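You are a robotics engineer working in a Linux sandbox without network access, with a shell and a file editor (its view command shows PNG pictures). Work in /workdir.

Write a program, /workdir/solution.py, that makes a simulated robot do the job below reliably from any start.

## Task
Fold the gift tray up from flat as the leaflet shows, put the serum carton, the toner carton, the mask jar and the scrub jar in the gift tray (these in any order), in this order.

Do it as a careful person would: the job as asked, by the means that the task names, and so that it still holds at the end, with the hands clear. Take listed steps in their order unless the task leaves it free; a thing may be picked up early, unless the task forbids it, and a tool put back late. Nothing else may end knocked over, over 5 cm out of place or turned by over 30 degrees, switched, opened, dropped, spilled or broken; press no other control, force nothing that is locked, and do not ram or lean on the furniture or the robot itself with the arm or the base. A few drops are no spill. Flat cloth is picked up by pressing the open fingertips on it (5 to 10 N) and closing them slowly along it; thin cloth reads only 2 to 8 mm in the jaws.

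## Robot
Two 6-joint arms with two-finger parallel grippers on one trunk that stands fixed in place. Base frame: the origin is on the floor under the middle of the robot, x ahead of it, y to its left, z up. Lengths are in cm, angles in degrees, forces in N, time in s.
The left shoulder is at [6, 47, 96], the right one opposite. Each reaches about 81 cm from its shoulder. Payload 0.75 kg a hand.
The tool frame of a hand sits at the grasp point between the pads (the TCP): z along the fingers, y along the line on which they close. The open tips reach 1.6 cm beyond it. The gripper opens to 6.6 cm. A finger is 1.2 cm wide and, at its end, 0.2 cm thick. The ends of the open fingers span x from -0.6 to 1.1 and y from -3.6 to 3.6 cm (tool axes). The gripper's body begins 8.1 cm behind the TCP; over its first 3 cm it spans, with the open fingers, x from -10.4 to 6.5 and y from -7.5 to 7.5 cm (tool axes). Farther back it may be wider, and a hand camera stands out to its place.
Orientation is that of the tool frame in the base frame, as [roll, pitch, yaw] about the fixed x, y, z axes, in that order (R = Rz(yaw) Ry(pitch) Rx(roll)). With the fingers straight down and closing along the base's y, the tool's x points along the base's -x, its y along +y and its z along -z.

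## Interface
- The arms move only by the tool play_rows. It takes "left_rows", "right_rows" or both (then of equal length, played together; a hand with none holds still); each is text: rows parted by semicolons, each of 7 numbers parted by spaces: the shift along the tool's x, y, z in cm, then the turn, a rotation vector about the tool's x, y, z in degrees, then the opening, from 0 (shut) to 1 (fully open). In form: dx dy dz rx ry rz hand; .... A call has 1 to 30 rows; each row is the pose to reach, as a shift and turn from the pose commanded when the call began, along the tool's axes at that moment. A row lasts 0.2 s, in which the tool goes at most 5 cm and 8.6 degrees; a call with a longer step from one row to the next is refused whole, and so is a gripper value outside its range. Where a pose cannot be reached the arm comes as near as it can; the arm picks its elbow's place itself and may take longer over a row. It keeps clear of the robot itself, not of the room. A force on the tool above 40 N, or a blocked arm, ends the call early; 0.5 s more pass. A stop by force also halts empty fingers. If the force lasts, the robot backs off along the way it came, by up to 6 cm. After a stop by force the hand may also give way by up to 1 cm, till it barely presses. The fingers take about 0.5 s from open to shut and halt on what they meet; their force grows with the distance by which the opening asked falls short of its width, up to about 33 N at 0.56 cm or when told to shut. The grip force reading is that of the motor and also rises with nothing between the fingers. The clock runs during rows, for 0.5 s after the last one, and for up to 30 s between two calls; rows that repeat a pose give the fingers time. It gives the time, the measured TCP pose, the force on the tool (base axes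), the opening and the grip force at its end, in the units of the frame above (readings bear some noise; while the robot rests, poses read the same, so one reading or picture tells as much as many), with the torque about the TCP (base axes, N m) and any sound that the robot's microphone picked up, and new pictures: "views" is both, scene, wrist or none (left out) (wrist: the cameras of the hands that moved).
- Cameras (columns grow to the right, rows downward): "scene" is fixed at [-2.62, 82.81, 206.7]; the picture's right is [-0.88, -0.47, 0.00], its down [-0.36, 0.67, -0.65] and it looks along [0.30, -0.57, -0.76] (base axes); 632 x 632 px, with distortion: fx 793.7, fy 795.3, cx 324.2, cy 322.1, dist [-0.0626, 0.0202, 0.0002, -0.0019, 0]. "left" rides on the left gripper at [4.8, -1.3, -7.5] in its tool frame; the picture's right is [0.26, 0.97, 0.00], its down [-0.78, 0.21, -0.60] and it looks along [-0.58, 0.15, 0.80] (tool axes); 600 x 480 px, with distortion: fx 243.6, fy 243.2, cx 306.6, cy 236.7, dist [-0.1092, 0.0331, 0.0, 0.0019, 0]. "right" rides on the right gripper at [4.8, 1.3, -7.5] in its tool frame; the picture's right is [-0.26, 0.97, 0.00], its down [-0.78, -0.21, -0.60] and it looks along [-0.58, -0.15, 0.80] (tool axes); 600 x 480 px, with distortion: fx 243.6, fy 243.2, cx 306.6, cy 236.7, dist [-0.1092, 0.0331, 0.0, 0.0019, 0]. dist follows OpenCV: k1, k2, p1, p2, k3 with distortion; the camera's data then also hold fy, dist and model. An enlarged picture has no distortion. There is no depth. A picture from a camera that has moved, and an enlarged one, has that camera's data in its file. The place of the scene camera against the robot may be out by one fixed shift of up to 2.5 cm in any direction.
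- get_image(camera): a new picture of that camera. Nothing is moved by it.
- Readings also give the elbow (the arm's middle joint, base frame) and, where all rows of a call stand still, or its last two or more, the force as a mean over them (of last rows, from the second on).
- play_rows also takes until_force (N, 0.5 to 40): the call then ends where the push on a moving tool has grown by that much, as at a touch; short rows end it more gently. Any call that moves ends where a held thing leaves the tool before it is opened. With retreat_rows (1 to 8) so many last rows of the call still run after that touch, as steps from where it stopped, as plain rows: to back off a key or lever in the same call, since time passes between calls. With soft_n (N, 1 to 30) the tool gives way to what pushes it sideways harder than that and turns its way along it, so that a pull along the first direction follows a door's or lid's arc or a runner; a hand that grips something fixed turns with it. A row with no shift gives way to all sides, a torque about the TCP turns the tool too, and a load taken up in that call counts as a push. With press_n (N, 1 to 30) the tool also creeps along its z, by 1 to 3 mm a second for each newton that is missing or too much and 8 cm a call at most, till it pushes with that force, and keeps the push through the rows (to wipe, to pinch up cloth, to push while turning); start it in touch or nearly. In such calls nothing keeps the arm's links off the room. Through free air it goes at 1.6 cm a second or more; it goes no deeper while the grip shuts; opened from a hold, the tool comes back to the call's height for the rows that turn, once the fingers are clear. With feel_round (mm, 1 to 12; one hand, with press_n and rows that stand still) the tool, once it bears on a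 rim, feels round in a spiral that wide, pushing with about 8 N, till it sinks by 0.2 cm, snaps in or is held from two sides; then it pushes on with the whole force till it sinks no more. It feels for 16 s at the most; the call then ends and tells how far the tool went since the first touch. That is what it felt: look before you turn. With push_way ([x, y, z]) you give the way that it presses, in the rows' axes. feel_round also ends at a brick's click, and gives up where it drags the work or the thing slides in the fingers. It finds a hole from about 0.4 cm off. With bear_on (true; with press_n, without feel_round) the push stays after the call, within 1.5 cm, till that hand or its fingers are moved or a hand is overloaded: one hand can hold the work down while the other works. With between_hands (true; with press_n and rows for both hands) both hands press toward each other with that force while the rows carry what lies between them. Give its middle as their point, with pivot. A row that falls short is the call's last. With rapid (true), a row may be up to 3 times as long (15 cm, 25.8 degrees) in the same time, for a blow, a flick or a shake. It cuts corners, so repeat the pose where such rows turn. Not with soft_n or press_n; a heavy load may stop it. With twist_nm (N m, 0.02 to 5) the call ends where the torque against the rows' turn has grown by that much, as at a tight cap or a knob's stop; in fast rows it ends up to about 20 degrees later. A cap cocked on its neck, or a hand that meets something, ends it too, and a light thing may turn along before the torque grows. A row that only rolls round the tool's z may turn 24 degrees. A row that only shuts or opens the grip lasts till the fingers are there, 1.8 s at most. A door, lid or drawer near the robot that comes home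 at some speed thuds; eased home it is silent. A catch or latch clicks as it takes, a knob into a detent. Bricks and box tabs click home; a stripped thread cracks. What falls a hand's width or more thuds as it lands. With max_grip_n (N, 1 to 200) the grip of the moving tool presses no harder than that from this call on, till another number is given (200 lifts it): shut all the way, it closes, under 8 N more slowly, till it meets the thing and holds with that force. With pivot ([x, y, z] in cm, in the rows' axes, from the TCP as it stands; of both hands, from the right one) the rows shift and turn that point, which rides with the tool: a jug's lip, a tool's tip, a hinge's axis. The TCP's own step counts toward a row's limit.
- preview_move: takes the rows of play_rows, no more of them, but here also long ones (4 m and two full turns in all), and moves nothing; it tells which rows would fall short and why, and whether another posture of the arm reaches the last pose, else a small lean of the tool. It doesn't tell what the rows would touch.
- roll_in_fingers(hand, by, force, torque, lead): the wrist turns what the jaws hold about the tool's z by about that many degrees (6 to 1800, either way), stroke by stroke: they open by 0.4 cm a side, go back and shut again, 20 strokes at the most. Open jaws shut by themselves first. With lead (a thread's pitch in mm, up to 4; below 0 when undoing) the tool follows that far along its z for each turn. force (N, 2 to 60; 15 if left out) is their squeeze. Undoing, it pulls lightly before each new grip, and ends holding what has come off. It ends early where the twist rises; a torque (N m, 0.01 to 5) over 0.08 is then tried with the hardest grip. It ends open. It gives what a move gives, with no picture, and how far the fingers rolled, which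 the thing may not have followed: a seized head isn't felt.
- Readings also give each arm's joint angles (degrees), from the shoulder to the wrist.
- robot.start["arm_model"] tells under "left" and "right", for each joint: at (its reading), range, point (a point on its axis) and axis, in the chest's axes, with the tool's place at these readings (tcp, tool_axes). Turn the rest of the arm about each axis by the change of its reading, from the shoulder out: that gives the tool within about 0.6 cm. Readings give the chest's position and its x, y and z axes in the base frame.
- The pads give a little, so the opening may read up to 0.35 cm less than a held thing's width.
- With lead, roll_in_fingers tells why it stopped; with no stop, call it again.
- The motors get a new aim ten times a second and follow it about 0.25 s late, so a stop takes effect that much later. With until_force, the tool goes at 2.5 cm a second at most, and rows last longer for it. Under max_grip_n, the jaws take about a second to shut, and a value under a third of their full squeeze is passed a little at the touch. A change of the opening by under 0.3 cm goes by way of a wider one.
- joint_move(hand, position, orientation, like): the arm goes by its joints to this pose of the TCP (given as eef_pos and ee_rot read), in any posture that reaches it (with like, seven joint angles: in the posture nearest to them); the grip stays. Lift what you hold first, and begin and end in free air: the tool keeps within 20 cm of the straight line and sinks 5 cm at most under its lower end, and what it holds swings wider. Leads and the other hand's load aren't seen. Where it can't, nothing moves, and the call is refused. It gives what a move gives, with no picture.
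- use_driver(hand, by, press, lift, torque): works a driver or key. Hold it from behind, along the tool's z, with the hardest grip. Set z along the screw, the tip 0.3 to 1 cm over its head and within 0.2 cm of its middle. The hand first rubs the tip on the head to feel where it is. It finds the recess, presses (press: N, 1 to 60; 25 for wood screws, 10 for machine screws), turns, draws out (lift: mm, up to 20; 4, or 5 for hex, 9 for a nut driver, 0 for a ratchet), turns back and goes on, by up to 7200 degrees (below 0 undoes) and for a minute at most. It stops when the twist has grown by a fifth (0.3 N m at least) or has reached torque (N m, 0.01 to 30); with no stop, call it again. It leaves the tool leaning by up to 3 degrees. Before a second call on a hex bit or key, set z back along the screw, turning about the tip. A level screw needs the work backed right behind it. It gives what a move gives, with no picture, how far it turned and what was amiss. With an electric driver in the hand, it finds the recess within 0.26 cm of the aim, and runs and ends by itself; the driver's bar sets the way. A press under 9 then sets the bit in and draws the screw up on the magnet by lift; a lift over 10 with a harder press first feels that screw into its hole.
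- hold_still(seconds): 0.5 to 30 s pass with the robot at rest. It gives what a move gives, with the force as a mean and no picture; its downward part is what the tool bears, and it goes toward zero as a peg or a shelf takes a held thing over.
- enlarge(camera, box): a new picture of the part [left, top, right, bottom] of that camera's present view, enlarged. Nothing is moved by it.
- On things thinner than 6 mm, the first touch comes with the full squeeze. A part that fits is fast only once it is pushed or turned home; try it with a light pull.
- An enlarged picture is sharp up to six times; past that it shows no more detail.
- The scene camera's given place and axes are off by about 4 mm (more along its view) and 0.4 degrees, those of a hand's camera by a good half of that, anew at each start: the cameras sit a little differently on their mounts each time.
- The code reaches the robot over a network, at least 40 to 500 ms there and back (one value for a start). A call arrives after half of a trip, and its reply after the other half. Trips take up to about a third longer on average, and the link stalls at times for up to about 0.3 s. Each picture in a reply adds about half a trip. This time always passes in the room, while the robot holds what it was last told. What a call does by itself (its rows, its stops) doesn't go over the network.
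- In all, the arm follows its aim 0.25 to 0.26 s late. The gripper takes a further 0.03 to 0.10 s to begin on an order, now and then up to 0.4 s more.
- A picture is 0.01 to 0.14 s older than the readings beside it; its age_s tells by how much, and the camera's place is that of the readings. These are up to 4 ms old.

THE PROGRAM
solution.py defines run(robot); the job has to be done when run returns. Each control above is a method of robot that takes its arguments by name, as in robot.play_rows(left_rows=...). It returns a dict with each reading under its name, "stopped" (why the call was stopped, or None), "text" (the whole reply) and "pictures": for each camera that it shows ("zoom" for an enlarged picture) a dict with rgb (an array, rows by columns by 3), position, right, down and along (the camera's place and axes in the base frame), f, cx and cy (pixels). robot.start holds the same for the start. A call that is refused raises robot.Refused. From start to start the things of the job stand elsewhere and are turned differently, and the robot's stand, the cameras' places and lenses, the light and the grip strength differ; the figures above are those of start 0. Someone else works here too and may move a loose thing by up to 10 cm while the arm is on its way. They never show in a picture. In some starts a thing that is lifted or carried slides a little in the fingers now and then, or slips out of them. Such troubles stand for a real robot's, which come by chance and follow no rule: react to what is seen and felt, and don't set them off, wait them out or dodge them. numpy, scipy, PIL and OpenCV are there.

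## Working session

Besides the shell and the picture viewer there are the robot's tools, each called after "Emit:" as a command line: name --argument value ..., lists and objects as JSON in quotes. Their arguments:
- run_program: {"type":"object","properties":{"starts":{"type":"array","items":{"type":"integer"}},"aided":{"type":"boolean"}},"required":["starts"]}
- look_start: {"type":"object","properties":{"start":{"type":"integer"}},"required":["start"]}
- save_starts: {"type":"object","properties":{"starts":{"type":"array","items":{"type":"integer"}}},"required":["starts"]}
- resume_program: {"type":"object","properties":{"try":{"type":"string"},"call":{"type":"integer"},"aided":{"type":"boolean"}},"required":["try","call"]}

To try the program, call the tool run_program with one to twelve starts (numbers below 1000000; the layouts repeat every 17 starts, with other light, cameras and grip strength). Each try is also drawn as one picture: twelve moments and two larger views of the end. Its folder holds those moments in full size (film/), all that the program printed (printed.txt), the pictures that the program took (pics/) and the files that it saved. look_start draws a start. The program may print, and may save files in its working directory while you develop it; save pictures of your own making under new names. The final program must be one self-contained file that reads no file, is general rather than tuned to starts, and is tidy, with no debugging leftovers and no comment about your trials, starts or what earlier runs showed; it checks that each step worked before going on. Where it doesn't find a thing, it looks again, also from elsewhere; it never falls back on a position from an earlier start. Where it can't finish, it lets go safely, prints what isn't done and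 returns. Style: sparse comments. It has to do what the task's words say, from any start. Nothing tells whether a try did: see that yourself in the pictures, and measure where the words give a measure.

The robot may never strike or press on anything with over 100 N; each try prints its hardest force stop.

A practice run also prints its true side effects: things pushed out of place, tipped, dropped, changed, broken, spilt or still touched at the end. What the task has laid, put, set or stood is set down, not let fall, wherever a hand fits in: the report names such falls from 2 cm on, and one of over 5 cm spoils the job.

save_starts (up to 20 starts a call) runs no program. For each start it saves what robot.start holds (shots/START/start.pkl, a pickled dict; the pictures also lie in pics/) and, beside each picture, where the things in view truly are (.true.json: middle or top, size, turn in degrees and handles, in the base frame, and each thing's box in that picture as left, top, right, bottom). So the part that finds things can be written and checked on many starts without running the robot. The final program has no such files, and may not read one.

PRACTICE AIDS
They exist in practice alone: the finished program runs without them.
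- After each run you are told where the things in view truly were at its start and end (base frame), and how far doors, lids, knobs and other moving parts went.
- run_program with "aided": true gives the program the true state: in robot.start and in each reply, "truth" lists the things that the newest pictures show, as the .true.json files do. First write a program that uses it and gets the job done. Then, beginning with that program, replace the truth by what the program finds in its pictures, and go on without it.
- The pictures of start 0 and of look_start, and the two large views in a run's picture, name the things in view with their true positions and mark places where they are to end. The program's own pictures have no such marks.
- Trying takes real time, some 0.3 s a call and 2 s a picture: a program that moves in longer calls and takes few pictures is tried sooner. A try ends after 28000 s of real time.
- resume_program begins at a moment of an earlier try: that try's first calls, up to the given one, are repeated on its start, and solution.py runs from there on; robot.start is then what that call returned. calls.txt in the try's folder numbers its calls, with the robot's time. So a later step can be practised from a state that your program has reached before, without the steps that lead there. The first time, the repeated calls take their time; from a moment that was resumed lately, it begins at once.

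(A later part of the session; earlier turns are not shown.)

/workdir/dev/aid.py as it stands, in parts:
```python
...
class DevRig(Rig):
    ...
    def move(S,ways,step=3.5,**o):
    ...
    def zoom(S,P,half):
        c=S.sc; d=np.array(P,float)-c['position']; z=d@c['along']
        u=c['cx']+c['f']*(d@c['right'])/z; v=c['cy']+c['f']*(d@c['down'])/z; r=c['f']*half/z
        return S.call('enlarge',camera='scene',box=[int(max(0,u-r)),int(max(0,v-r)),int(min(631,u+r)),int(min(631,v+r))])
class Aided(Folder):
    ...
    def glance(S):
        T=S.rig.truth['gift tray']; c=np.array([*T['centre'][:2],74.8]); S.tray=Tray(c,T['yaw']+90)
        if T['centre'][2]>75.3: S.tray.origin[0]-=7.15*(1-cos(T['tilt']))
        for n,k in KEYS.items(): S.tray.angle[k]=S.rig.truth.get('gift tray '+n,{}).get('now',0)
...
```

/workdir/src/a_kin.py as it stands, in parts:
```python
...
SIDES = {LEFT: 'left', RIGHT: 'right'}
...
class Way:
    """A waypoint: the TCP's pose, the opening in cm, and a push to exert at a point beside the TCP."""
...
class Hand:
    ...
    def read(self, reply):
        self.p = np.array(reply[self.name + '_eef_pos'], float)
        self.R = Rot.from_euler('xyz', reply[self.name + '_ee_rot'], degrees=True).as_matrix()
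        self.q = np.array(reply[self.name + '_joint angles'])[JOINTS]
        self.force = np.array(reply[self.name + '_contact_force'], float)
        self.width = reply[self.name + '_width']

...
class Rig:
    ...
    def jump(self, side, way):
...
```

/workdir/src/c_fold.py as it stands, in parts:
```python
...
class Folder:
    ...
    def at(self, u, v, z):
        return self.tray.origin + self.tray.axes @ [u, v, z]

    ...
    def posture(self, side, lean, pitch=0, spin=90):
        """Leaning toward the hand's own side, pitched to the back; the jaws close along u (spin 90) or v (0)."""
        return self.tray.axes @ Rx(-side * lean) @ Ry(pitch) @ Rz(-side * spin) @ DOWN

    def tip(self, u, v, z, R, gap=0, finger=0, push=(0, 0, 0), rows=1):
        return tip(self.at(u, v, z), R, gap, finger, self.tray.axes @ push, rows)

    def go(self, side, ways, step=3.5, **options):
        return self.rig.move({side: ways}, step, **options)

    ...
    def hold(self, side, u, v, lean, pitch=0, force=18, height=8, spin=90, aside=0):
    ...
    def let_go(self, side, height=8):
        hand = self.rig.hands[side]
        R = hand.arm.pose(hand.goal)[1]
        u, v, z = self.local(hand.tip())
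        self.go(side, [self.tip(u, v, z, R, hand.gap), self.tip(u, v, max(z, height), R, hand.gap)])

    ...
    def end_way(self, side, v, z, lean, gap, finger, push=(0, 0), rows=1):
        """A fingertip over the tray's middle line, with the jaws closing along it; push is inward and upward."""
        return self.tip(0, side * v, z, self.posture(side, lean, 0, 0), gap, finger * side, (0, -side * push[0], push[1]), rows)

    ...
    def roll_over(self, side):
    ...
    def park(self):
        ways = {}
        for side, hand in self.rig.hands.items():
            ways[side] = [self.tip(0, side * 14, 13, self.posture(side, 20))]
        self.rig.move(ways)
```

```bash
cd /workdir; cat src/c_fold.py; cat dev/aid.py; cat dev/e25.py dev/e27.py
```

```text
# ---------------------------------------------------------------- folding

class Folder:
    """The folding moves. Places are in the tray's frame: u to the back, v to the left, z above the board."""

    def at(self, u, v, z):
        return self.tray.origin + self.tray.axes @ [u, v, z]

    def local(self, point):
        return self.tray.axes.T @ (point - self.tray.origin)

    def posture(self, side, lean, pitch=0, spin=90):
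        """Leaning toward the hand's own side, pitched to the back; the jaws close along u (spin 90) or v (0)."""
        return self.tray.axes @ Rx(-side * lean) @ Ry(pitch) @ Rz(-side * spin) @ DOWN

    def tip(self, u, v, z, R, gap=0, finger=0, push=(0, 0, 0), rows=1):
        return tip(self.at(u, v, z), R, gap, finger, self.tray.axes @ push, rows)

    def go(self, side, ways, step=3.5, **options):
        return self.rig.move({side: ways}, step, **options)

    def choose(self, side, make, options):
        """The first option whose waypoints the hand reaches clear of the goods, else the clearest it reaches."""
        best, best_room = None, -np.inf
        for option in options:
            ways = make(*option)
            if self.rig.hands[side].reaches(ways):
                room = self.room(ways)
                if room > best_room:
                    best, best_room = option, room
                if room > 0.6:
                    break
        if best is None:
            raise Trouble(f'the {SIDES[side]} hand cannot reach its work')
        return best

    def hold(self, side, u, v, lean, pitch=0, force=18, height=8, spin=90, aside=0):
        def make(lean, pitch):
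            R = self.posture(side, lean, pitch, spin)
            return [self.tip(u + aside, v, height, R), self.tip(u + aside, v, 2.5, R), self.tip(u, v, 0.3, R, push=(0, 0, -6))]

        ways = make(*self.choose(side, make, [(lean + a, pitch - b) for a, b in ((0, 0), (0, 10), (5, 20), (8, 30))]))
        self.go(side, ways[:2])
        self.go(side, ways[2:], 0.7)
        z = min(self.local(self.rig.hands[side].tip())[2], 0.3)
        self.go(side, [self.tip(u, v, z - 0.15, ways[0].R, push=(0, 0, -force), rows=3)])

    def let_go(self, side, height=8):
        hand = self.rig.hands[side]
        R = hand.arm.pose(hand.goal)[1]
        u, v, z = self.local(hand.tip())
        self.go(side, [self.tip(u, v, z, R, hand.gap), self.tip(u, v, max(z, height), R, hand.gap)])

    def start_long_walls(self):
        """With the back wall held down, lifts the blank by its front edge, takes the front wall in the jaws
        and bends it as the base comes down, so that both long creases take a set."""
        holder = RIGHT if self.tray.origin[1] < 0 else LEFT
        side, v = -holder, np.clip(-self.tray.origin[1], -4, 4)
        self.hold(holder, HALF_WIDTH + 3.3, v + holder, 30, 0, spin=0, height=4)
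        v, edge, reach = v + 3 * side, -HALF_WIDTH - WALL, HALF_WIDTH * 2 + WALL

        def finger(u, z, push=(0, 0, 0), slope=8):
            return self.tip(u, v, z, self.posture(side, 20, -slope), OPEN, -side, push)

        def arc(angle, force, below=0, slope=8):
            return finger(HALF_WIDTH - reach * cos(angle) + below * sin(slope), floor + reach * sin(angle) - below * cos(slope),
                          (force * cos(angle), 0, 1.5 - force * sin(angle)), slope)

        def jaws(base, wall, gap, rows=1):
            u, z = HALF_WIDTH * (1 - 2 * cos(base)) - 2.2 * cos(wall), 0.15 + 2 * HALF_WIDTH * sin(base) + 2.2 * sin(wall)
            return self.tip(u, v, z, self.posture(side, 20, wall - 90), gap, rows=rows)

        self.go(side, [finger(edge - 1.1, 6), finger(edge - 1.1, 2)])
        self.go(side, [finger(edge - 1.1, -0.2, (0, 0, -3))], 0.8)
        floor = self.local(self.rig.hands[side].tip(-side))[2]
        self.go(side, [finger(edge, floor, (3, 0, -3)), finger(edge, floor, (7, 0, -3))], 1)
        self.go(side, [arc(a, 7) for a in range(2, 13, 2)], 0.5)
        self.go(side, [arc(a, 7) for a in range(14, 41, 2)], 0.8)
        self.go(side, [arc(a, 3) for a in range(40, 20, -4)] + [finger(edge - 1, 4.5), finger(edge - 0.5, 0.7, slope=15)], 1.6)
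        self.go(side, [arc(10, 4, 2.8, 15)] + [arc(a, 4, 2.8, np.interp(a, [10, 40], [15, 20])) for a in range(14, 55, 4)], 0.9)
        self.go(side, [jaws(54, 70, 0, 6), jaws(54, 70, 0, 4)])
        self.go(side, [jaws(b, w, 0) for b, w in ((50, 80), (42, 92), (32, 104), (20, 115))], 1)
        self.go(side, [jaws(22, 90, 0), jaws(24, 72, 0), jaws(24, 72, 4, 4)], 1)
        self.go(side, [self.tip(-8.5, v, 14, self.posture(side, 20, -15), 4)])
        self.let_go(holder, 6)

    def plow(self, side, wall, v, angle, lean, slope=15):
        """Carries the raised edge of a long wall up on the pad of the outer finger and pushes the wall over."""
        hand, finger = self.rig.hands[side], wall * side
        R = self.posture(side, lean, wall * slope)

        def way(u, z, push=(0, 0)):
            return self.tip(wall * u, v, z, R, OPEN, finger, (-wall * push[0], 0, push[1]))

        start = max(0.15, WALL * sin(angle) - 1.5)
        ways = []
        for a in np.arange(angle, 90 - slope, 6):
            below = min(1.5, WALL * sin(a) - start + 0.15, 0.8 + (a - angle) / 40 + start)
            z = 0.15 + WALL * sin(a) - below
            lift = 0 if a == angle else np.interp(a, [10, 50], [4, 0])
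            ways.append(way(HALF_WIDTH + WALL * cos(a) - below * np.tan(np.radians(slope)), z, (np.interp(a, [12, 30], [7, 4]), lift)))
        for a in range(85, 116, 10):
            ways.append(way(HALF_WIDTH + 3.6 * cos(a) + 0.15, 0.15 + 3.6 * sin(a), (4 * sin(a), 4 * cos(a))))
        return ways, [way(7.5, 3.8), way(11.8, 3.8), way(11.8, 7)]

    def crease(self, side, wall, v):
        """Presses a half raised long wall nearly flat onto the base, so that it stands upright when let go."""
        def make(lean, pitch):
            R = self.posture(side, lean, wall * pitch)

            def on(a, force, rows=1):
                return self.tip(wall * (HALF_WIDTH + 4.2 * cos(a) + 0.2 * sin(a)), v, 0.15 + 4.2 * sin(a) - 0.2 * cos(a), R,
                                push=(-wall * force * sin(a), 0, force * cos(a)), rows=rows)

            return ([self.tip(wall * 12.8, v, 7, R), self.tip(wall * 12.8, v, 2, R)] + [on(a, 4) for a in range(40, 141, 10)]
                    + [on(150, 15), on(156, 29), on(157, 29, 30)] + [on(a, 0) for a in (140, 120, 100, 80)] + [self.tip(wall * 9, v, 8, R)])

        ways = make(*self.choose(side, make, [(20, 12), (28, 12), (28, 5), (35, 0)]))
        self.go(side, ways[:2])
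        self.go(side, ways[2:-5], 1)
        self.go(side, ways[-5:], 1.6)

    def fold_wall(self, wall):
        angle = self.tray.angle['wall', wall]
        side = wall * (RIGHT if self.tray.origin[1] < 0 else LEFT)
        edge = HALF_WIDTH + WALL * cos(angle)

        def make(v, lean):
            ways, back = self.plow(side, wall, v, angle, lean)
            down = [self.tip(wall * (edge + 1), v, z, ways[0].R, OPEN, wall * side) for z in (7, 2.5, 0.2)]
            return down + ways + back

        v, lean = self.choose(side, make, [(side * v, lean) for v in (6, 9, 3, 0, 11, -3) for lean in (20, 30)])
        ways = make(v, lean)
        self.hold(-side, -1.5 * wall, v - 3.5 * side, 30, -5 * wall)
        if angle < 38:
            self.go(side, ways[:2])
            self.go(side, ways[2:4], 0.8)
            self.go(side, ways[4:-3], 0.8)
            self.go(side, ways[-3:])
        self.glance()
        self.crease(side, wall, v)
        self.let_go(-side)

    def fold_ear(self, side, wall):
        """Sweeps an ear round its crease with the inner finger and pinches it against its wall."""
        def make(lean, pitch):
            R, slant = self.posture(side, lean, pitch), np.tan(np.radians(pitch))

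            def sweep(u, v, gap, z=1.6):
                return self.tip(wall * u + slant * (z - 3), side * v, z, R, gap, -wall * side)

            def pinch(gap, rows):
                return self.tip(wall * HALF_WIDTH + slant * 1.8, side * 8, 1.8, R, gap, rows=rows)

            return [sweep(10.3, 8.5, 0, 7), sweep(10.3, 8.5, 0),
                    sweep(10.5, 13.3, 0), sweep(9.5, 15.2, 0), sweep(7.2, 15.9, 2), sweep(4.9, 15.2, 5),
                    sweep(3.4, 13, 6), sweep(3.2, 11, 6), sweep(3.6, 9, 5), sweep(4.4, 8, 3.8),
                    pinch(2.4, 1), pinch(2, 2), pinch(2, 1),
                    sweep(4.4, 8, 3.7), sweep(3.2, 7, 5, 2), sweep(3, 5.5, 5.5, 4), sweep(3.4, 7, 6, 8)]

        ways = make(*self.choose(side, make, [(20, 0), (25, -5), (30, -10), (35, -15), (35, -25)]))
        self.go(side, ways[:1])
        self.hold(-side, wall * 6.1, -side * 5, 20, force=8, height=9, aside=-wall * 1.5)
        self.go(side, ways[1:2])
        self.go(side, ways[2:6], 1)
        self.go(side, ways[6:10], 1)
        self.go(side, ways[10:13], 1)
        self.go(side, ways[13:], 1.2)
        self.let_go(-side, 9)

    def end_way(self, side, v, z, lean, gap, finger, push=(0, 0), rows=1):
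        """A fingertip over the tray's middle line, with the jaws closing along it; push is inward and upward."""
        return self.tip(0, side * v, z, self.posture(side, lean, 0, 0), gap, finger * side, (0, -side * push[0], push[1]), rows)

    def start_flap(self, side):
        """Lifts the edge of an end flap by friction on a corner of the finger until the flap takes a set."""
        def way(v, z, push=(0, 0)):
            return self.tip(0, side * v, z, R, OPEN, side, (0, -side * push[0], push[1]))

        def arc(a, force):
            return way(edge - 5.45 * (1 - cos(a)), floor + 5.45 * sin(a), (force * cos(a) + 1.5 * sin(a), 1.5 * cos(a) - force * sin(a)))

        hand, R = self.rig.hands[side], self.posture(side, 25, 10, 0)
        self.go(side, [way(24.3, 7), way(24.3, 2.5)])
        self.go(side, [way(24.3, -0.3, (0, -3))], 0.8)
        floor = self.local(hand.tip(side))[2]
        self.go(side, [way(23.15, floor, (3, -5)), way(23.15, floor, (6, -5))], 1)
        edge = np.clip(abs(self.local(hand.tip(side))[1]), 22.6, 23.7)
        self.go(side, [arc(a, np.interp(a, [15, 45], [6, 4])) for a in range(4, 49, 4)], 0.5)
        self.go(side, [arc(a, 0) for a in (40, 30)] + [way(24.5, 3), way(25.5, 10)], 1.2)

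    def square_wall(self, side, wall):
        """Nudges a long wall upright."""
        def make(lean, pitch):
            R = self.posture(side, lean, wall * pitch)
            return [self.tip(wall * u, side * 8, z, R, push=(-wall * force, 0, 0)) for u, z, force in
                    ((10, 6.5, 0), (10, 4, 0), (7.4, 4, 2), (7.4, 4, 2), (10, 4, 0), (10, 6.5, 0))]

        ways = make(*self.choose(side, make, [(20, 15), (25, 8), (30, 0), (35, -10)]))
        self.go(side, ways[:2])
        self.go(side, ways[2:4], 0.7)
        self.go(side, ways[4:], 2)

    def raise_flap(self, side):
        """Carries the flap's edge up on the pad of the outer finger and bends the flap over the ears."""
        def way(v, z, lean=30, push=(0, 0)):
            return self.end_way(side, v, z, lean, OPEN, 1, push)

        def on(a):
            r = np.interp(a, [0, 10, 25, 60], [reach, reach - 0.5, min(reach - 0.8, 8.6), 7])
            squeeze = np.interp(a, [0, 30, 50], [3, 2, 0])
            return way(HALF_LENGTH + r * cos(a) + 0.2 * sin(a), 0.15 + r * sin(a), 30,
                       (squeeze * cos(a) + 1.5 * sin(a), 1.5 * cos(a) - squeeze * sin(a)))

        v, z = self.tray.flap_edge(side)
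        reach = v - z * np.tan(np.radians(30)) - HALF_LENGTH
        self.go(side, [way(max(v, 22) + 1.2, 12), way(max(v, 22) + 1.2, 2)])
        self.go(side, [way(max(v, 22) + 1.2, 0.1), way(HALF_LENGTH + reach, 0.1, 30, (3, 0))], 0.7)
        self.go(side, [on(a) for a in range(3, 31, 3)], 0.6)
        self.go(side, [on(a) for a in range(35, 86, 5)], 0.8)
        self.go(side, [way(12.7, 7, 30, (5, 0)), way(11.5, 6.9, 30, (5, -2)), way(10.3, 6.3, 28, (3, -3)), way(9.5, 5.6, 25, (2, -3))], 0.6)
        self.go(side, [way(9.5, 6.7, 25), way(11, 8.3, 25), way(15, 9, 25), way(18, 12, 25)], 1.2)

    def roll_over(self, side):
        def inner(v, z, lean, gap, push=(0, 0), rows=1):
            return self.end_way(side, v, z, lean, gap, -1, push, rows)

        def straddle(v, z, lean, push, rows=1, squeeze=0):
            gap = (12.7 - v) / cos(lean) if lean > 0 else (12.7 - v) * cos(lean) + (5.3 - z) * sin(lean)
            return inner(v, z, lean, max(0, gap - squeeze), push, rows)

        def outer(a, force):
            return self.end_way(side, HALF_LENGTH + 4 * cos(a) + 0.15, 0.15 + 4 * sin(a), 38, OPEN, 1, (force * sin(a), force * cos(a)))

        if self.tray.angle['top', side] + self.tray.angle['inner', side] < 68:
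            self.go(side, [inner(22, 13, 22, 0), inner(22, 5.5, 22, 0)])
            self.go(side, [inner(16, 6, 22, 0, (1, 0)), inner(12.7, 6.9, 22, 0, (3, 0))], 1)
            self.go(side, [inner(11.5, 6.9, 22, 2, (4, -1)), inner(10.3, 6.5, 22, 3.2, (3, -2)), inner(9.3, 6, 22, 4.2, (3, -3))], 0.6)
        else:
            self.go(side, [self.end_way(side, v, z, 38, OPEN, 1) for v, z in ((20, 11), (20, 5), (18, 2.5))])
            self.go(side, [outer(a, 3) for a in range(35, 91, 11)], 0.6)
        self.go(side, [straddle(8.7, 5.4, 22, (3, -3)), straddle(8.7, 4.5, 16, (3, -3)), straddle(8.9, 3.7, 8, (3, -3)),
                       straddle(9.2, 2.8, 2, (3, -3)), straddle(9.3, 1.6, -2, (2, -3)), straddle(9.3, 0.4, -3, (2, -3))], 0.4)
        for a in [(10, 0.45, -3, (1, 1)), (10.6, 0.55, -3, (1, 2), 2, 0.3), (11.3, 0.6, -3, (1, 2), 2, 0.4), (11.8, 0.6, -2, (1, 1), 3, 0.7),
                  (11.8, 0.3, -2, (1, -5), 3, 0.7)]:
            self.go(side, [straddle(*a)], 0.4)
        self.go(side, [inner(11.6, 0.5, 0, 1.3, rows=3), inner(10.5, 0.8, 0, 3.6, rows=3), inner(10.5, 9, 0, 3.6)])

    def fold_end(self, side):
        self.rig.move({-side: [self.tip(0, -side * 12, 13, self.posture(-side, 15, 0, 0))], side: [self.tip(0, side * 14, 13, self.posture(side, 20))]})
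        self.hold(-side, 0, -side * 5, 20, spin=0, height=9)
        self.glance()
        for wall in FRONT, BACK:
            self.square_wall(side, wall)
        self.go(side, [self.end_way(side, 25, 10, 25, OPEN, 1)])
        for attempt in range(3):
            self.start_flap(side)
            self.glance()
            if self.tray.flap_edge(side)[1] > 0.8:
                break
        self.raise_flap(side)
        self.glance()
        self.roll_over(side)
        self.let_go(-side, 9)

    def park(self):
        ways = {}
        for side, hand in self.rig.hands.items():
            ways[side] = [self.tip(0, side * 14, 13, self.posture(side, 20))]
        self.rig.move(ways)
import pickle
np.set_printoptions(precision=1, suppress=True, linewidth=200)
KEYS={'front wall':('wall',-1),'back wall':('wall',1)}
for s,n in SIDES.items():
    KEYS.update({n+' front ear':('ear',s,-1),n+' back ear':('ear',s,1),n+' outer wall':('outer',s),n+' wall top':('top',s),n+' inner wall':('inner',s)})
class DevRig(Rig):
    def __init__(S,robot):
        if 'arm_model' not in robot.start: robot.start['arm_model']=ARM_MODEL
        Rig.__init__(S,robot); S.truth={}; S.n=0; S.upd(robot.start); S.job=None
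        S.sc=robot.start.get('pictures',{}).get('scene') or {k:np.array(v) if isinstance(v,list) else v for k,v in SCENE.items()}
    def upd(S,r):
        for t in r.get('truth') or []: S.truth[t['name']]=t
    def call(S,control,**a):
        r=Rig.call(S,control,**a); S.n+=1; S.upd(r)
        for l in r['text'].split('\n'):
            if 'sound' in l or 'heard' in l or 'click' in l or l.startswith('stopped'): print('   >>',l[:200])
        return r
    def ang(S):
        if 'gift tray' not in S.truth: return ''
        T=S.truth['gift tray']
        return ' '.join(f"{''.join(w[0] for w in n.split()[2:])}={t['now']:.0f}" for n,t in sorted(S.truth.items()) if abs(t.get('now',0))>1.5)+f" T{T['centre'][0]},{T['centre'][1]},{T['yaw']+90:.0f}"
    def move(S,ways,step=3.5,**o):
        import sys
        f=sys._getframe(1)
        while f.f_code.co_name in('go',): f=f.f_back
        try: return Rig.move(S,ways,step,**o)
        finally:
            for s in ways:
                H=S.hands[s]
                print(f'[{S.n}] {f.f_code.co_name} {H.name[0]} {S.job.local(H.tip(-1))}{S.job.local(H.tip(1)) if H.width>0.3 else ""} e{H.p-H.arm.pose(H.goal)[0]} F{H.force.round()} q5={H.q[4]:.0f}',S.ang())
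    def zoom(S,P,half):
        c=S.sc; d=np.array(P,float)-c['position']; z=d@c['along']
        u=c['cx']+c['f']*(d@c['right'])/z; v=c['cy']+c['f']*(d@c['down'])/z; r=c['f']*half/z
        return S.call('enlarge',camera='scene',box=[int(max(0,u-r)),int(max(0,v-r)),int(min(631,u+r)),int(min(631,v+r))])
class Aided(Folder):
    def __init__(S,robot,rig=None):
        S.rig=(rig or DevRig)(robot); S.rig.job=S
        if 'gift tray' not in S.rig.truth: S.rig.call('get_image',camera='scene')
        S.glance()
    def glance(S):
        T=S.rig.truth['gift tray']; c=np.array([*T['centre'][:2],74.8]); S.tray=Tray(c,T['yaw']+90)
        if T['centre'][2]>75.3: S.tray.origin[0]-=7.15*(1-cos(T['tilt']))
        for n,k in KEYS.items(): S.tray.angle[k]=S.rig.truth.get('gift tray '+n,{}).get('now',0)
    def room(S,ways): return 9
def resync(S,side,holding=False):
    H=S.rig.hands[side]
    if not holding:
        S.rig.jump(side,Way(H.p+[0,0,0.5],H.R,H.gap))
def run(robot):
    S=Aided(robot)
    for s in SIDES: S.rig.jump(s,S.tip(0,s*14,14,S.posture(s,20)))
    S.start_long_walls()
    for w in (FRONT,BACK):
        S.park(); S.glance(); S.fold_wall(w)
    for s in (-1,1):
        S.park()
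        for w in (FRONT,BACK):
            S.glance(); S.fold_ear(s,w)
    S.park()
    for s in (-1,1):
        S.glance(); S.fold_end(s)
    S.park(); S.rig.zoom(S.at(0,0,3),25)
def run(robot):
    S=Aided(robot)
    for s in SIDES:
        H=S.rig.hands[s]; S.go(s,[Way(H.p+[0,0,1],H.R,0)])
    for s in SIDES: S.rig.jump(s,S.tip(0,s*14,14,S.posture(s,20)))
    for side in (1,):
        S.glance()
        S.rig.move({-side: [S.tip(0, -side * 12, 13, S.posture(-side, 20, 0, 0))], side: [S.end_way(side,22,13,22,0,-1)]})
        S.hold(-side, 0, -side * 5, 20, spin=0, height=12)
        S.glance(); S.roll_over(side); S.let_go(-side,12)
    S.park(); S.rig.zoom(S.at(0,0,3),25)
```

```bash
cd /workdir; cat dev/e28.py; ls runs/053_start7 runs/053_start7/film runs/053_start7/pics | head -50; W=260 ./pr 053 . | tail -30; tail -5 runs/053_start7/calls.txt
```

```text
def run(robot):
    S=Aided(robot); side=1
    for s in SIDES:
        H=S.rig.hands[s]; S.go(s,[Way(H.p+[0,0,1],H.R,0)])
    for s in SIDES: S.rig.jump(s,S.tip(0,s*14,14,S.posture(s,20)))
    S.rig.move({-side: [S.tip(0, -side * 12, 13, S.posture(-side, 20, 0, 0))], side: [S.end_way(side,22,13,22,0,-1)]})
    S.hold(-side, 0, -side * 5, 20, spin=0, height=12)
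    S.glance()
    def inner(v, z, lean, gap, push=(0, 0), rows=1): return S.end_way(side, v, z, lean, gap, -1, push, rows)
    def straddle(v, z, lean, push, rows=1, squeeze=0):
        gap = (12.7 - v) / cos(lean) if lean > 0 else (12.7 - v) * cos(lean) + (5.3 - z) * sin(lean)
        return inner(v, z, lean, max(0, gap - squeeze), push, rows)
    def outer(a, force): return S.end_way(side, HALF_LENGTH + 4 * cos(a) + 0.15, 0.15 + 4 * sin(a), 38, OPEN, 1, (force * sin(a), force * cos(a)))
    S.go(side, [S.end_way(side, v, z, 38, OPEN, 1) for v, z in ((20, 11), (20, 5), (18, 2.5))])
    S.go(side, [outer(a, 3) for a in range(35, 91, 11)], 0.6)
    S.go(side, [straddle(8.7, 5.4, 22, (3, -3)), straddle(8.7, 4.5, 16, (3, -3)), straddle(8.9, 3.7, 8, (3, -3)), straddle(9.3, 2.8, 3, (3, -2)), straddle(9.9, 2.2, 0, (3, -1)),straddle(10.6, 2.2, 0, (3, 0))], 0.4)
    S.let_go(-1,6)
    for n in ('outer wall','wall top','inner wall','front ear'): print(S.rig.truth['gift tray left '+n])
    S.go(-1,[S.tip(-2,-3,4,S.posture(-1,35,0,90),OPEN)])
    S.go(-1,[S.tip(-1,-1,4,S.posture(-1,45,0,90)@Rz(-0),OPEN)],views='wrist')
    S.rig.call('get_image',camera='left')
    S.rig.zoom(S.at(0,10,2),10)
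runs/053_start7:
calls.txt
film
film.png
pics
printed.txt
solution.py

runs/053_start7/film:
00_342s.png
01_342s.png
02_363s.png
03_363s.png
04_363s.png
05_363s.png
06_384s.png
07_384s.png
08_384s.png
09_384s.png
10_385s.png
11_385s.png

runs/053_start7/pics:
224_zoom.json
224_zoom.png
[1] run l [0.2 15.2 15.6] e[-0.2 0.1 0.3] F[-0 0 -3.] lbe=88 lfe=88 liw=32 low=51 lwt=56 rbe=68 rfe=70 T39.5,-1.7,-2
[2] run r [0.5 -13.6 17.3] e[-0.2 -0.2 0.2] F[-0 -0 -4.] lbe=88 lfe=88 liw=32 low=51 lwt=56 rbe=68 rfe=70 T39.5,-1.7,-2
[5] run r [-0.1 -12 12.9] e[-0.1 -0 -0.1] F[-3 -4 -0.] lbe=88 lfe=88 liw=32 low=51 lwt=56 rbe=68 rfe=70 T39.5,-1.7,-2
[5] run l [0.1 21.9 13 ] e[0.1 -0.1 -0 ] F[5 -3 -2.] lbe=88 lfe=88 liw=32 low=51 lwt=56 rbe=68 rfe=70 T39.5,-1.7,-2
[6] hold r [-0.1 -4.9 2.5] e[-0.1 0.1 0 ] F[2 1 2.] bw=91 fw=90 lbe=88 lfe=88 liw=32 low=51 lwt=56 rbe=68 rfe=70 T39.5,-1.7,-2
[7] hold r [-0.3 -5.3 0.2] e[-0.3 -0.3 -0 ] F[-6 -6 15.] bw=91 fw=90 lbe=88 lfe=88 liw=32 low=51 lwt=56 rbe=68 rfe=70 T39.5,-1.7,-2
[8] hold r [-0.3 -5.3 0.2] e[-0.3 -0.3 0.1] F[-6 -4 25.] bw=91 fw=90 lbe=88 lfe=88 liw=32 low=51 lwt=56 rbe=68 rfe=70 T39.5,-1.6,-2
[9] roll_over l [-0 12.8 6.7][0 18.1 2.6] e[0 0.1 0.1] F[-5 2 2.] bw=91 fw=90 lbe=88 lfe=88 liw=33 low=51 lwt=57 rbe=68 rfe=70 T39.5,-1.6,-2
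[10] roll_over l [0.1 7.5 8.4][-0.1 12.6 4.2] e[0 -0 0.1] F[-6 9 3.] bw=91 fw=90 lbe=90 lfe=90 liw=32 low=90 lwt=56 rbe=68 rfe=70 T39.6,-1.6,-2
 >> stopped in row 16 (left hand): the held thing left the tool; the commanded pose is now the measured one
[12] roll_over l [0.1 9.4 0.2][0 12.6 0.3] e[0.1 0.2 -0.2] F[-3 8 6.] bw=91 fw=90 lbe=90 lfe=90 liw=55 low=89 lwt=98 rbe=68 rfe=70 T39.6,-1.7,-2
[13] roll_over l [0.1 10 0.2][0.1 12.6 0.3] e[0.1 0.1 -0.3] F[5 -3 -1.] bw=91 fw=90 lbe=90 lfe=90 liw=67 low=89 lwt=94 rbe=68 rfe=70 T39.6,-1.7,-2
[14] roll_over l [0.1 10.8 0.2][0.1 12.6 0.3] e[0.2 0.4 -0.4] F[2 1 -6.] bw=91 fw=90 lbe=90 lfe=90 liw=95 low=89 lwt=75 rbe=68 rfe=70 T39.6,-1.7,-2
[15] roll_over l [0.2 11.7 0.3][0.1 12.6 0.3] e[0.2 0.4 -0.3] F[5 -1 -2.] bw=91 fw=90 lbe=90 lfe=90 liw=109 low=90 lwt=72 rbe=68 rfe=70 T39.6,-1.7,-2
[16] roll_over l [0.2 11.7 0.3][0.1 12.6 0.3] e[0.2 0.3 -0.3] F[5 -4 -3.] bw=91 fw=90 lbe=90 lfe=90 liw=108 low=90 lwt=72 rbe=68 rfe=70 T39.6,-1.7,-2
[17] roll_over l [0.2 11.7 0.3][0.2 12.6 0.3] e[0.2 0.3 -0 ] F[-1 4 13.] bw=91 fw=90 lbe=90 lfe=90 liw=108 low=90 lwt=72 rbe=68 rfe=70 T39.6,-1.7,-2
[18] roll_over l [0 10.5 8.6][0 14.1 8.6] e[0 -0 -0.4] F[-1 0 -3.] bw=91 fw=90 lbe=90 lfe=90 liw=101 low=90 lwt=78 rbe=68 rfe=70 T39.6,-1.7,-2
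[19] let_go r [-0.3 -5.4 11.5] e[-0.1 0 -0.5] F[0 -1 -3.] bw=90 fw=90 lbe=90 lfe=90 liw=101 low=90 lwt=78 rbe=68 rfe=70 T39.6,-1.7,-2
[20] park l [-0.1 14 12.7] e[-0.1 -0 -0.3] F[4 -4 -2.] bw=90 fw=90 lbe=90 lfe=90 liw=101 low=90 lwt=78 rbe=68 rfe=70 T39.6,-1.7,-2
[20] park r [-0.1 -13.9 12.8] e[-0.1 0.1 -0.2] F[4 4 -1.] bw=90 fw=90 lbe=90 lfe=90 liw=101 low=90 lwt=78 rbe=68 rfe=70 T39.6,-1.7,-2
178 375.8 s play_rows
179 378.4 s play_rows
180 380.7 s play_rows
181 384.4 s play_rows
182 384.6 s enlarge
```

View /workdir/runs/053_start7/pics/224_zoom.png

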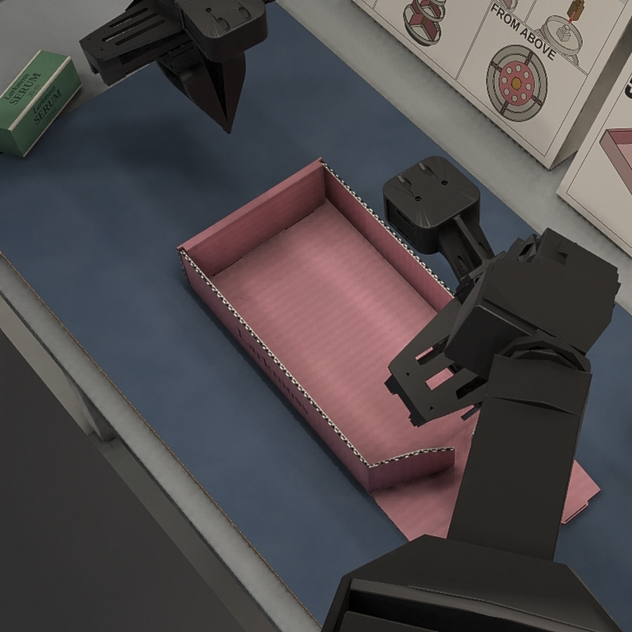

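```bash
cd /workdir; python3 - <<'E'
import re
s=open('dev/aid.py').read()
s=s.replace("""            if 'sound' in l or 'heard' in l or 'click' in l or l.startswith('stopped'): print('   >>',l[:200])""","""            if not re.match(r'(time|left_|right_|chest|$)',l): print('   >>',l[:200])
        ex=[k for k in r if not re.match(r'(time|left_|right_|chest|text|pictures|truth|stopped)',k)]
        if ex: print('   keys',{k:r[k] for k in ex})""")
open('dev/aid.py','w').write(s)
E
cat > dev/e29.py <<'E'
def run(robot):
    S=Aided(robot)
    for s in SIDES:
        H=S.rig.hands[s]; S.go(s,[Way(H.p+[0,0,1],H.R,0)])
    for s in SIDES: S.rig.jump(s,S.tip(0,s*14,14,S.posture(s,20)))
    for side in (1,):
        S.glance()
        S.rig.move({-side: [S.tip(0, -side * 12, 13, S.posture(-side, 20, 0, 0))], side: [S.end_way(side,22,13,22,0,-1)]})
        S.hold(-side, 0, -side * 5, 20, spin=0, height=12)
        S.glance(); S.roll_over(side)
        R=S.posture(side,10,0,90)
        for u in (0,):
            S.go(side,[S.tip(u,side*12.1,9,R),S.tip(u,side*12.1,6.5,R)])
            S.go(side,[S.tip(u,side*12.1,5.3,R,push=(0,0,-3))],0.5)
            for f in (8,14,20,26):
                S.go(side,[S.tip(u,side*12.1,5.3,R,push=(0,0,-f),rows=2)],0.5)
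            S.go(side,[S.tip(u,side*12.1,8,R)],1)
        S.let_go(-side,12)
    S.park(); S.rig.zoom(S.at(0,10,3),10)
E
RES=7 ./mk2 dev/e29.py
```

```text
(no output)
```

Emit:
resume_program --try "049_start7" --call 161 --aided true

```text
start 7: the program ran to its end; ended at 394 s after 27 calls; force stops 0; side effects: none; picture: runs/054_start7/film.png
truly, at the start (base frame, cm): gift tray middle [38.6, -2.1, 74.9], turned -90.0 degrees; serum carton middle [33.0, 35.6, 76.3], turned 27.0 degrees; gift tray inside top [39.0, -2.1, 75.1], turned -90.0 degrees; toner carton middle [47.7, -38.5, 76.5], turned -43.0 degrees; mask jar middle [48.2, 32.8, 76.8], turned -82.0 degrees; scrub jar middle [52.5, -24.9, 76.8], turned -165.0 degrees; gift tray right outer wall middle [38.7, -17.2, 74.9], turned to 0.0 degrees (shut 90.0, open 0.0); gift tray right wall top middle [38.7, -20.1, 74.9], turned to -0.0 degrees (shut 90.0, open 0.0); gift tray right inner wall middle [38.8, -22.9, 74.9], turned to 0.0 degrees (shut 90.0, open 0.0); gift tray right front ear middle [29.1, -17.6, 74.9], turned to 0.0 degrees (shut 90.0, open 0.0); gift tray right back ear middle [48.3, -17.4, 74.9], turned to 0.0 degrees (shut 90.0, open 0.0); gift tray left front ear middle [28.9, 13.3, 74.9], turned to 0.0 degrees (shut 90.0, open 0.0); gift tray left outer wall middle [38.5, 13.1, 74.9], turned to 0.0 degrees (shut 90.0, open 0.0); gift tray left wall top middle [38.4, 16.0, 74.9], turned to -0.0 degrees (shut 90.0, open 0.0); blue work board middle [40.6, -2.1, 74.4], turned -90.0 degrees; gift tray left inner wall middle [38.4, 18.8, 74.9], turned to -0.0 degrees (shut 90.0, open 0.0)
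truly, at the end (base frame, cm): gift tray middle [39.6, -1.6, 74.9], turned -92.0 degrees; serum carton middle [33.0, 35.6, 76.3], turned 26.0 degrees; gift tray inside top [40.0, -1.7, 75.1], turned -92.0 degrees; toner carton middle [47.7, -38.8, 76.5], turned -42.0 degrees; mask jar middle [48.3, 32.7, 76.8], turned -82.0 degrees; scrub jar middle [52.5, -25.0, 76.8], turned -165.0 degrees; gift tray left wall top middle [40.0, 10.6, 80.1], turned to 80.9 degrees (shut 90.0, open 0.0); gift tray left outer wall middle [40.0, 11.0, 77.5], turned to 89.5 degrees (shut 90.0, open 0.0); gift tray left inner wall middle [40.0, 10.2, 77.6], turned to 98.2 degrees (shut 90.0, open 0.0); gift tray right back ear middle [43.4, -15.2, 77.4], turned to 68.5 degrees (shut 90.0, open 0.0); gift tray right front ear middle [35.1, -14.9, 77.4], turned to 69.8 degrees (shut 90.0, open 0.0); gift tray left front ear middle [36.0, 10.7, 77.4], turned to 89.6 degrees (shut 90.0, open 0.0); gift tray left back ear middle [43.9, 10.5, 77.4], turned to 89.6 degrees (shut 90.0, open 0.0); gift tray right outer wall middle [39.2, -16.8, 75.0], turned to 0.1 degrees (shut 90.0, open 0.0); gift tray right wall top middle [39.1, -19.7, 75.0], turned to -0.0 degrees (shut 90.0, open 0.0); gift tray right inner wall middle [39.0, -22.5, 75.0], turned to -0.0 degrees (shut 90.0, open 0.0)
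truly, parts that move: gift tray right outer wall turns from 90 (shut) to 0 (open) degrees: 0 at the start, 0 to 0.2 on the way, 0.1 at the end; gift tray right wall top turns from 90 (shut) to 0 (open) degrees: -0 at the start, -0 to -0 on the way, -0 at the end; gift tray right inner wall turns from 90 (shut) to 0 (open) degrees: 0 at the start, 0 to 0 on the way, -0 at the end; gift tray right front ear turns from 90 (shut) to 0 (open) degrees: 0 at the start, 0 to 69.8 on the way, 69.8 at the end; gift tray right back ear turns from 90 (shut) to 0 (open) degrees: 0 at the start, 0 to 68.5 on the way, 68.5 at the end; gift tray left front ear turns from 90 (shut) to 0 (open) degrees: 0 at the start, 0 to 90 on the way, 89.6 at the end; gift tray left outer wall turns from 90 (shut) to 0 (open) degrees: 0 at the start, 0 to 90.5 on the way, 89.5 at the end; gift tray left wall top turns from 90 (shut) to 0 (open) degrees: -0 at the start, -0 to 98.7 on the way, 80.9 at the end
turn about the tool's z of": [120.0, -230.0], 'stops so far': '1, the hardest at 47 N'}
[21] run l [-0.1 12.4  5.1] e[-0.1  0.2 -0.2] F[-3. -0. 16.] q5=52 bw=90 fw=90 lbe=90 lfe=90 liw=99 low=90 lwt=80 rbe=68 rfe=70 T39.6,-1.7,-2
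   >> left joints allow a turn about the tool's z of: [120.0, -230.0]
   >> stops so far: 1, the hardest at 47 N
   keys {"left joints allow a turn about the tool's z of": [120.0, -230.0], 'stops so far': '1, the hardest at 47 N'}
[22] run l [-0.1 12.4  5.1] e[-0.1  0.2 -0.2] F[ 0. -4. 24.] q5=52 bw=90 fw=90 lbe=90 lfe=90 liw=99 low=90 lwt=80 rbe=68 rfe=70 T39.6,-1.7,-2
   >> left joints allow a turn about the tool's z of: [120.0, -230.0]
   >> stops so far: 1, the hardest at 47 N
   keys {"left joints allow a turn about the tool's z of": [120.0, -230.0], 'stops so far': '1, the hardest at 47 N'}
[23] run l [-0.  12.4  5.1] e[-0.1  0.2 -0.2] F[-0. -1. 29.] q5=52 bw=90 fw=90 lbe=90 lfe=90 liw=98 low=89 lwt=81 rbe=68 rfe=70 T39.6,-1.7,-2
   >> left joints allow a turn about the tool's z of: [120.0, -220.0]
   >> stops so far: 1, the hardest at 47 N
   keys {"left joints allow a turn about the tool's z of": [120.0, -220.0], 'stops so far': '1, the hardest at 47 N'}
[24] run l [-0.  12.4  8. ] e[-0.   0.3 -0. ] F[-1. -0. -4.] q5=56 bw=90 fw=90 lbe=90 lfe=90 liw=98 low=90 lwt=81 rbe=68 rfe=70 T39.6,-1.6,-2
   >> right joints allow a turn about the tool's z of: [130.0, -210.0]
   >> stops so far: 1, the hardest at 47 N
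   keys {"right joints allow a turn about the tool's z of": [130.0, -210.0], 'stops so far': '1, the hardest at 47 N'}
[25] let_go r [-0.2 -5.3 11.9] e[-0.   0.  -0.1] F[-1. -2. -4.] q5=52 bw=90 fw=90 lbe=90 lfe=90 liw=98 low=90 lwt=81 rbe=68 rfe=70 T39.6,-1.6,-2
   >> left joints allow a turn about the tool's z of: [110.0, -240.0]
   >> right joints allow a turn about the tool's z of: [240.0, -110.0]
   >> stops so far: 1, the hardest at 47 N
   keys {"left joints allow a turn about the tool's z of": [110.0, -240.0], "right joints allow a turn about the tool's z of": [240.0, -110.0], 'stops so far': '1, the hardest at 47 N'}
[26] park l [-0.  14.2 13. ] e[-0.   0.2  0. ] F[ 5. -5. -2.] q5=53 bw=90 fw=90 lbe=90 lfe=90 liw=98 low=90 lwt=81 rbe=68 rfe=70 T39.6,-1.6,-2
[26] park r [  0.2 -14.   12.9] e[ 0.2 -0.  -0.1] F[ 5.  4. -1.] q5=50 bw=90 fw=90 lbe=90 lfe=90 liw=98 low=90 lwt=81 rbe=68 rfe=70 T39.6,-1.6,-2
   >> 5.57 times; it has an f, cx and cy of its own
   keys {'5.57 times; it has an f, cx and cy of its own': ''}
```

```bash
cd /workdir; grep -v -E "joints allow|stops so far|keys" runs/054_start7/printed.txt | cut -c1-200 | tail -22; grep -il -E "click|sound|heard|thud" runs/*/printed.txt runs/*/calls.txt
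```

```text
[8] hold r [-0.3 -5.3  0.2] e[-0.3 -0.2  0.2] F[-5. -3. 25.] q5=38 bw=91 fw=90 lbe=88 lfe=88 liw=32 low=51 lwt=56 rbe=68 rfe=70 T39.5,-1.6,-2
[9] roll_over l [-0.1 12.8  6.7][-0.1 18.   2.6] e[-0.1  0.   0.1] F[-4.  3.  3.] q5=39 bw=91 fw=90 lbe=88 lfe=88 liw=33 low=51 lwt=57 rbe=68 rfe=70 T39.5,-1.6,-2
[10] roll_over l [0.2 7.5 8.4][-0.  12.7  4.2] e[0.1 0.  0.1] F[-5. 10.  3.] q5=38 bw=91 fw=90 lbe=90 lfe=90 liw=32 low=90 lwt=56 rbe=68 rfe=70 T39.6,-1.6,-2
[11] roll_over l [0.  9.7 0.3][-0.  12.6  0.4] e[ 0.   0.3 -0.1] F[-7. 12.  7.] q5=62 bw=91 fw=90 lbe=90 lfe=90 liw=58 low=90 lwt=99 rbe=68 rfe=70 T39.6,-1.7,-2
[12] roll_over l [ 0.  10.   0.2][-0.  12.6  0.3] e[ 0.   0.1 -0.2] F[ 5. -6. -4.] q5=61 bw=90 fw=90 lbe=90 lfe=90 liw=66 low=89 lwt=95 rbe=68 rfe=70 T39.6,-1.7,-2
[13] roll_over l [ 0.  10.8  0.2][ 0.  12.6  0.3] e[ 0.1  0.3 -0.3] F[ 5. -3. -4.] q5=61 bw=90 fw=90 lbe=90 lfe=90 liw=93 low=89 lwt=76 rbe=68 rfe=70 T39.6,-1.7,-2
[14] roll_over l [ 0.1 11.7  0.3][ 0.1 12.6  0.3] e[ 0.1  0.4 -0.3] F[ 4. -1. -6.] q5=61 bw=90 fw=90 lbe=90 lfe=90 liw=108 low=90 lwt=72 rbe=68 rfe=70 T39.6,-1.7,-2
[15] roll_over l [ 0.1 11.7  0.3][ 0.1 12.5  0.3] e[ 0.1  0.3 -0.3] F[ 5. -3. -3.] q5=59 bw=90 fw=90 lbe=90 lfe=90 liw=108 low=90 lwt=72 rbe=68 rfe=70 T39.6,-1.7,-2
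[16] roll_over l [ 0.1 11.7  0.3][ 0.1 12.5  0.3] e[ 0.1  0.3 -0. ] F[ 1.  2. 11.] q5=59 bw=90 fw=90 lbe=90 lfe=90 liw=108 low=90 lwt=72 rbe=68 rfe=70 T39.6,-1.7,-2
[17] roll_over l [-0.  10.5  9. ][-0.  14.1  9. ] e[-0. -0.  0.] F[-0. -0. -4.] q5=67 bw=90 fw=90 lbe=90 lfe=90 liw=101 low=90 lwt=78 rbe=68 rfe=70 T39.6,-1.7,-2
[18] run l [ 0.1 12.1  6.5] e[0.1 0.  0. ] F[ 1. -1.  2.] q5=53 bw=90 fw=90 lbe=90 lfe=90 liw=101 low=90 lwt=78 rbe=68 rfe=70 T39.6,-1.7,-2
   >> heard: click, click
[19] run l [-0.1 12.3  5.1] e[-0.1  0.2 -0.2] F[-0.  1.  8.] q5=52 bw=90 fw=90 lbe=90 lfe=90 liw=99 low=90 lwt=80 rbe=68 rfe=70 T39.6,-1.7,-2
[20] run l [-0.1 12.3  5.1] e[-0.1  0.2 -0.2] F[ 0. -1. 15.] q5=52 bw=90 fw=90 lbe=90 lfe=90 liw=99 low=90 lwt=80 rbe=68 rfe=70 T39.6,-1.7,-2
[21] run l [-0.1 12.4  5.1] e[-0.1  0.2 -0.2] F[-3. -0. 16.] q5=52 bw=90 fw=90 lbe=90 lfe=90 liw=99 low=90 lwt=80 rbe=68 rfe=70 T39.6,-1.7,-2
[22] run l [-0.1 12.4  5.1] e[-0.1  0.2 -0.2] F[ 0. -4. 24.] q5=52 bw=90 fw=90 lbe=90 lfe=90 liw=99 low=90 lwt=80 rbe=68 rfe=70 T39.6,-1.7,-2
[23] run l [-0.  12.4  5.1] e[-0.1  0.2 -0.2] F[-0. -1. 29.] q5=52 bw=90 fw=90 lbe=90 lfe=90 liw=98 low=89 lwt=81 rbe=68 rfe=70 T39.6,-1.7,-2
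[24] run l [-0.  12.4  8. ] e[-0.   0.3 -0. ] F[-1. -0. -4.] q5=56 bw=90 fw=90 lbe=90 lfe=90 liw=98 low=90 lwt=81 rbe=68 rfe=70 T39.6,-1.6,-2
[25] let_go r [-0.2 -5.3 11.9] e[-0.   0.  -0.1] F[-1. -2. -4.] q5=52 bw=90 fw=90 lbe=90 lfe=90 liw=98 low=90 lwt=81 rbe=68 rfe=70 T39.6,-1.6,-2
[26] park l [-0.  14.2 13. ] e[-0.   0.2  0. ] F[ 5. -5. -2.] q5=53 bw=90 fw=90 lbe=90 lfe=90 liw=98 low=90 lwt=81 rbe=68 rfe=70 T39.6,-1.6,-2
[26] park r [  0.2 -14.   12.9] e[ 0.2 -0.  -0.1] F[ 5.  4. -1.] q5=50 bw=90 fw=90 lbe=90 lfe=90 liw=98 low=90 lwt=81 rbe=68 rfe=70 T39.6,-1.6,-2
   >> 5.57 times; it has an f, cx and cy of its own
runs/054_start7/printed.txt
```

```bash
cd /workdir; ls runs/054_start7/pics; python3 -c "
import pickle
s=pickle.load(open('shots/7/start.pkl','rb'))
print(s.keys()); print(s['text'])
"
```

```text
230_zoom.json
230_zoom.png
dict_keys(['stopped', 'text', 'time', 'left_eef_pos', 'left_ee_rot', 'left_contact_force', 'left_torque', 'left_width', 'left_grasp_force', 'left_joint angles', 'left_elbow', 'right_eef_pos', 'right_ee_rot', 'right_contact_force', 'right_torque', 'right_width', 'right_grasp_force', 'right_joint angles', 'right_elbow', 'chest position', 'chest axes', 'pictures', 'arm_model'])
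time: 0.0
left_eef_pos: [32.94, 12.83, 103.89]
left_ee_rot: [178.9, -0.8, 179.8]
left_contact_force: [0.1, 0.3, 0.8]
left_torque: [-0.03, -0.01, 0.0]
left_width: 6.6
left_grasp_force: 0.0
left_joint angles: [51.8, 15.9, 0.0, 72.9, 0.0, 92.5, 51.5]
left_elbow: [14.66, 36.03, 122.93]
right_eef_pos: [37.54, -18.11, 98.95]
right_ee_rot: [-179.1, -1.0, -179.7]
right_contact_force: [-0.4, 0.7, 0.0]
right_torque: [0.01, 0.0, 0.01]
right_width: 6.61
right_grasp_force: 0.0
right_joint angles: [42.5, 15.1, 0.0, 83.5, 0.0, 82.7, 42.1]
right_elbow: [15.79, -37.63, 123.47]
chest position: [0.01, -0.01, 96.02]
chest axes: [[1.0, 0.0, 0.0], [0.0, 1.0, 0.0], [0.0, 0.0, 1.0]]
```

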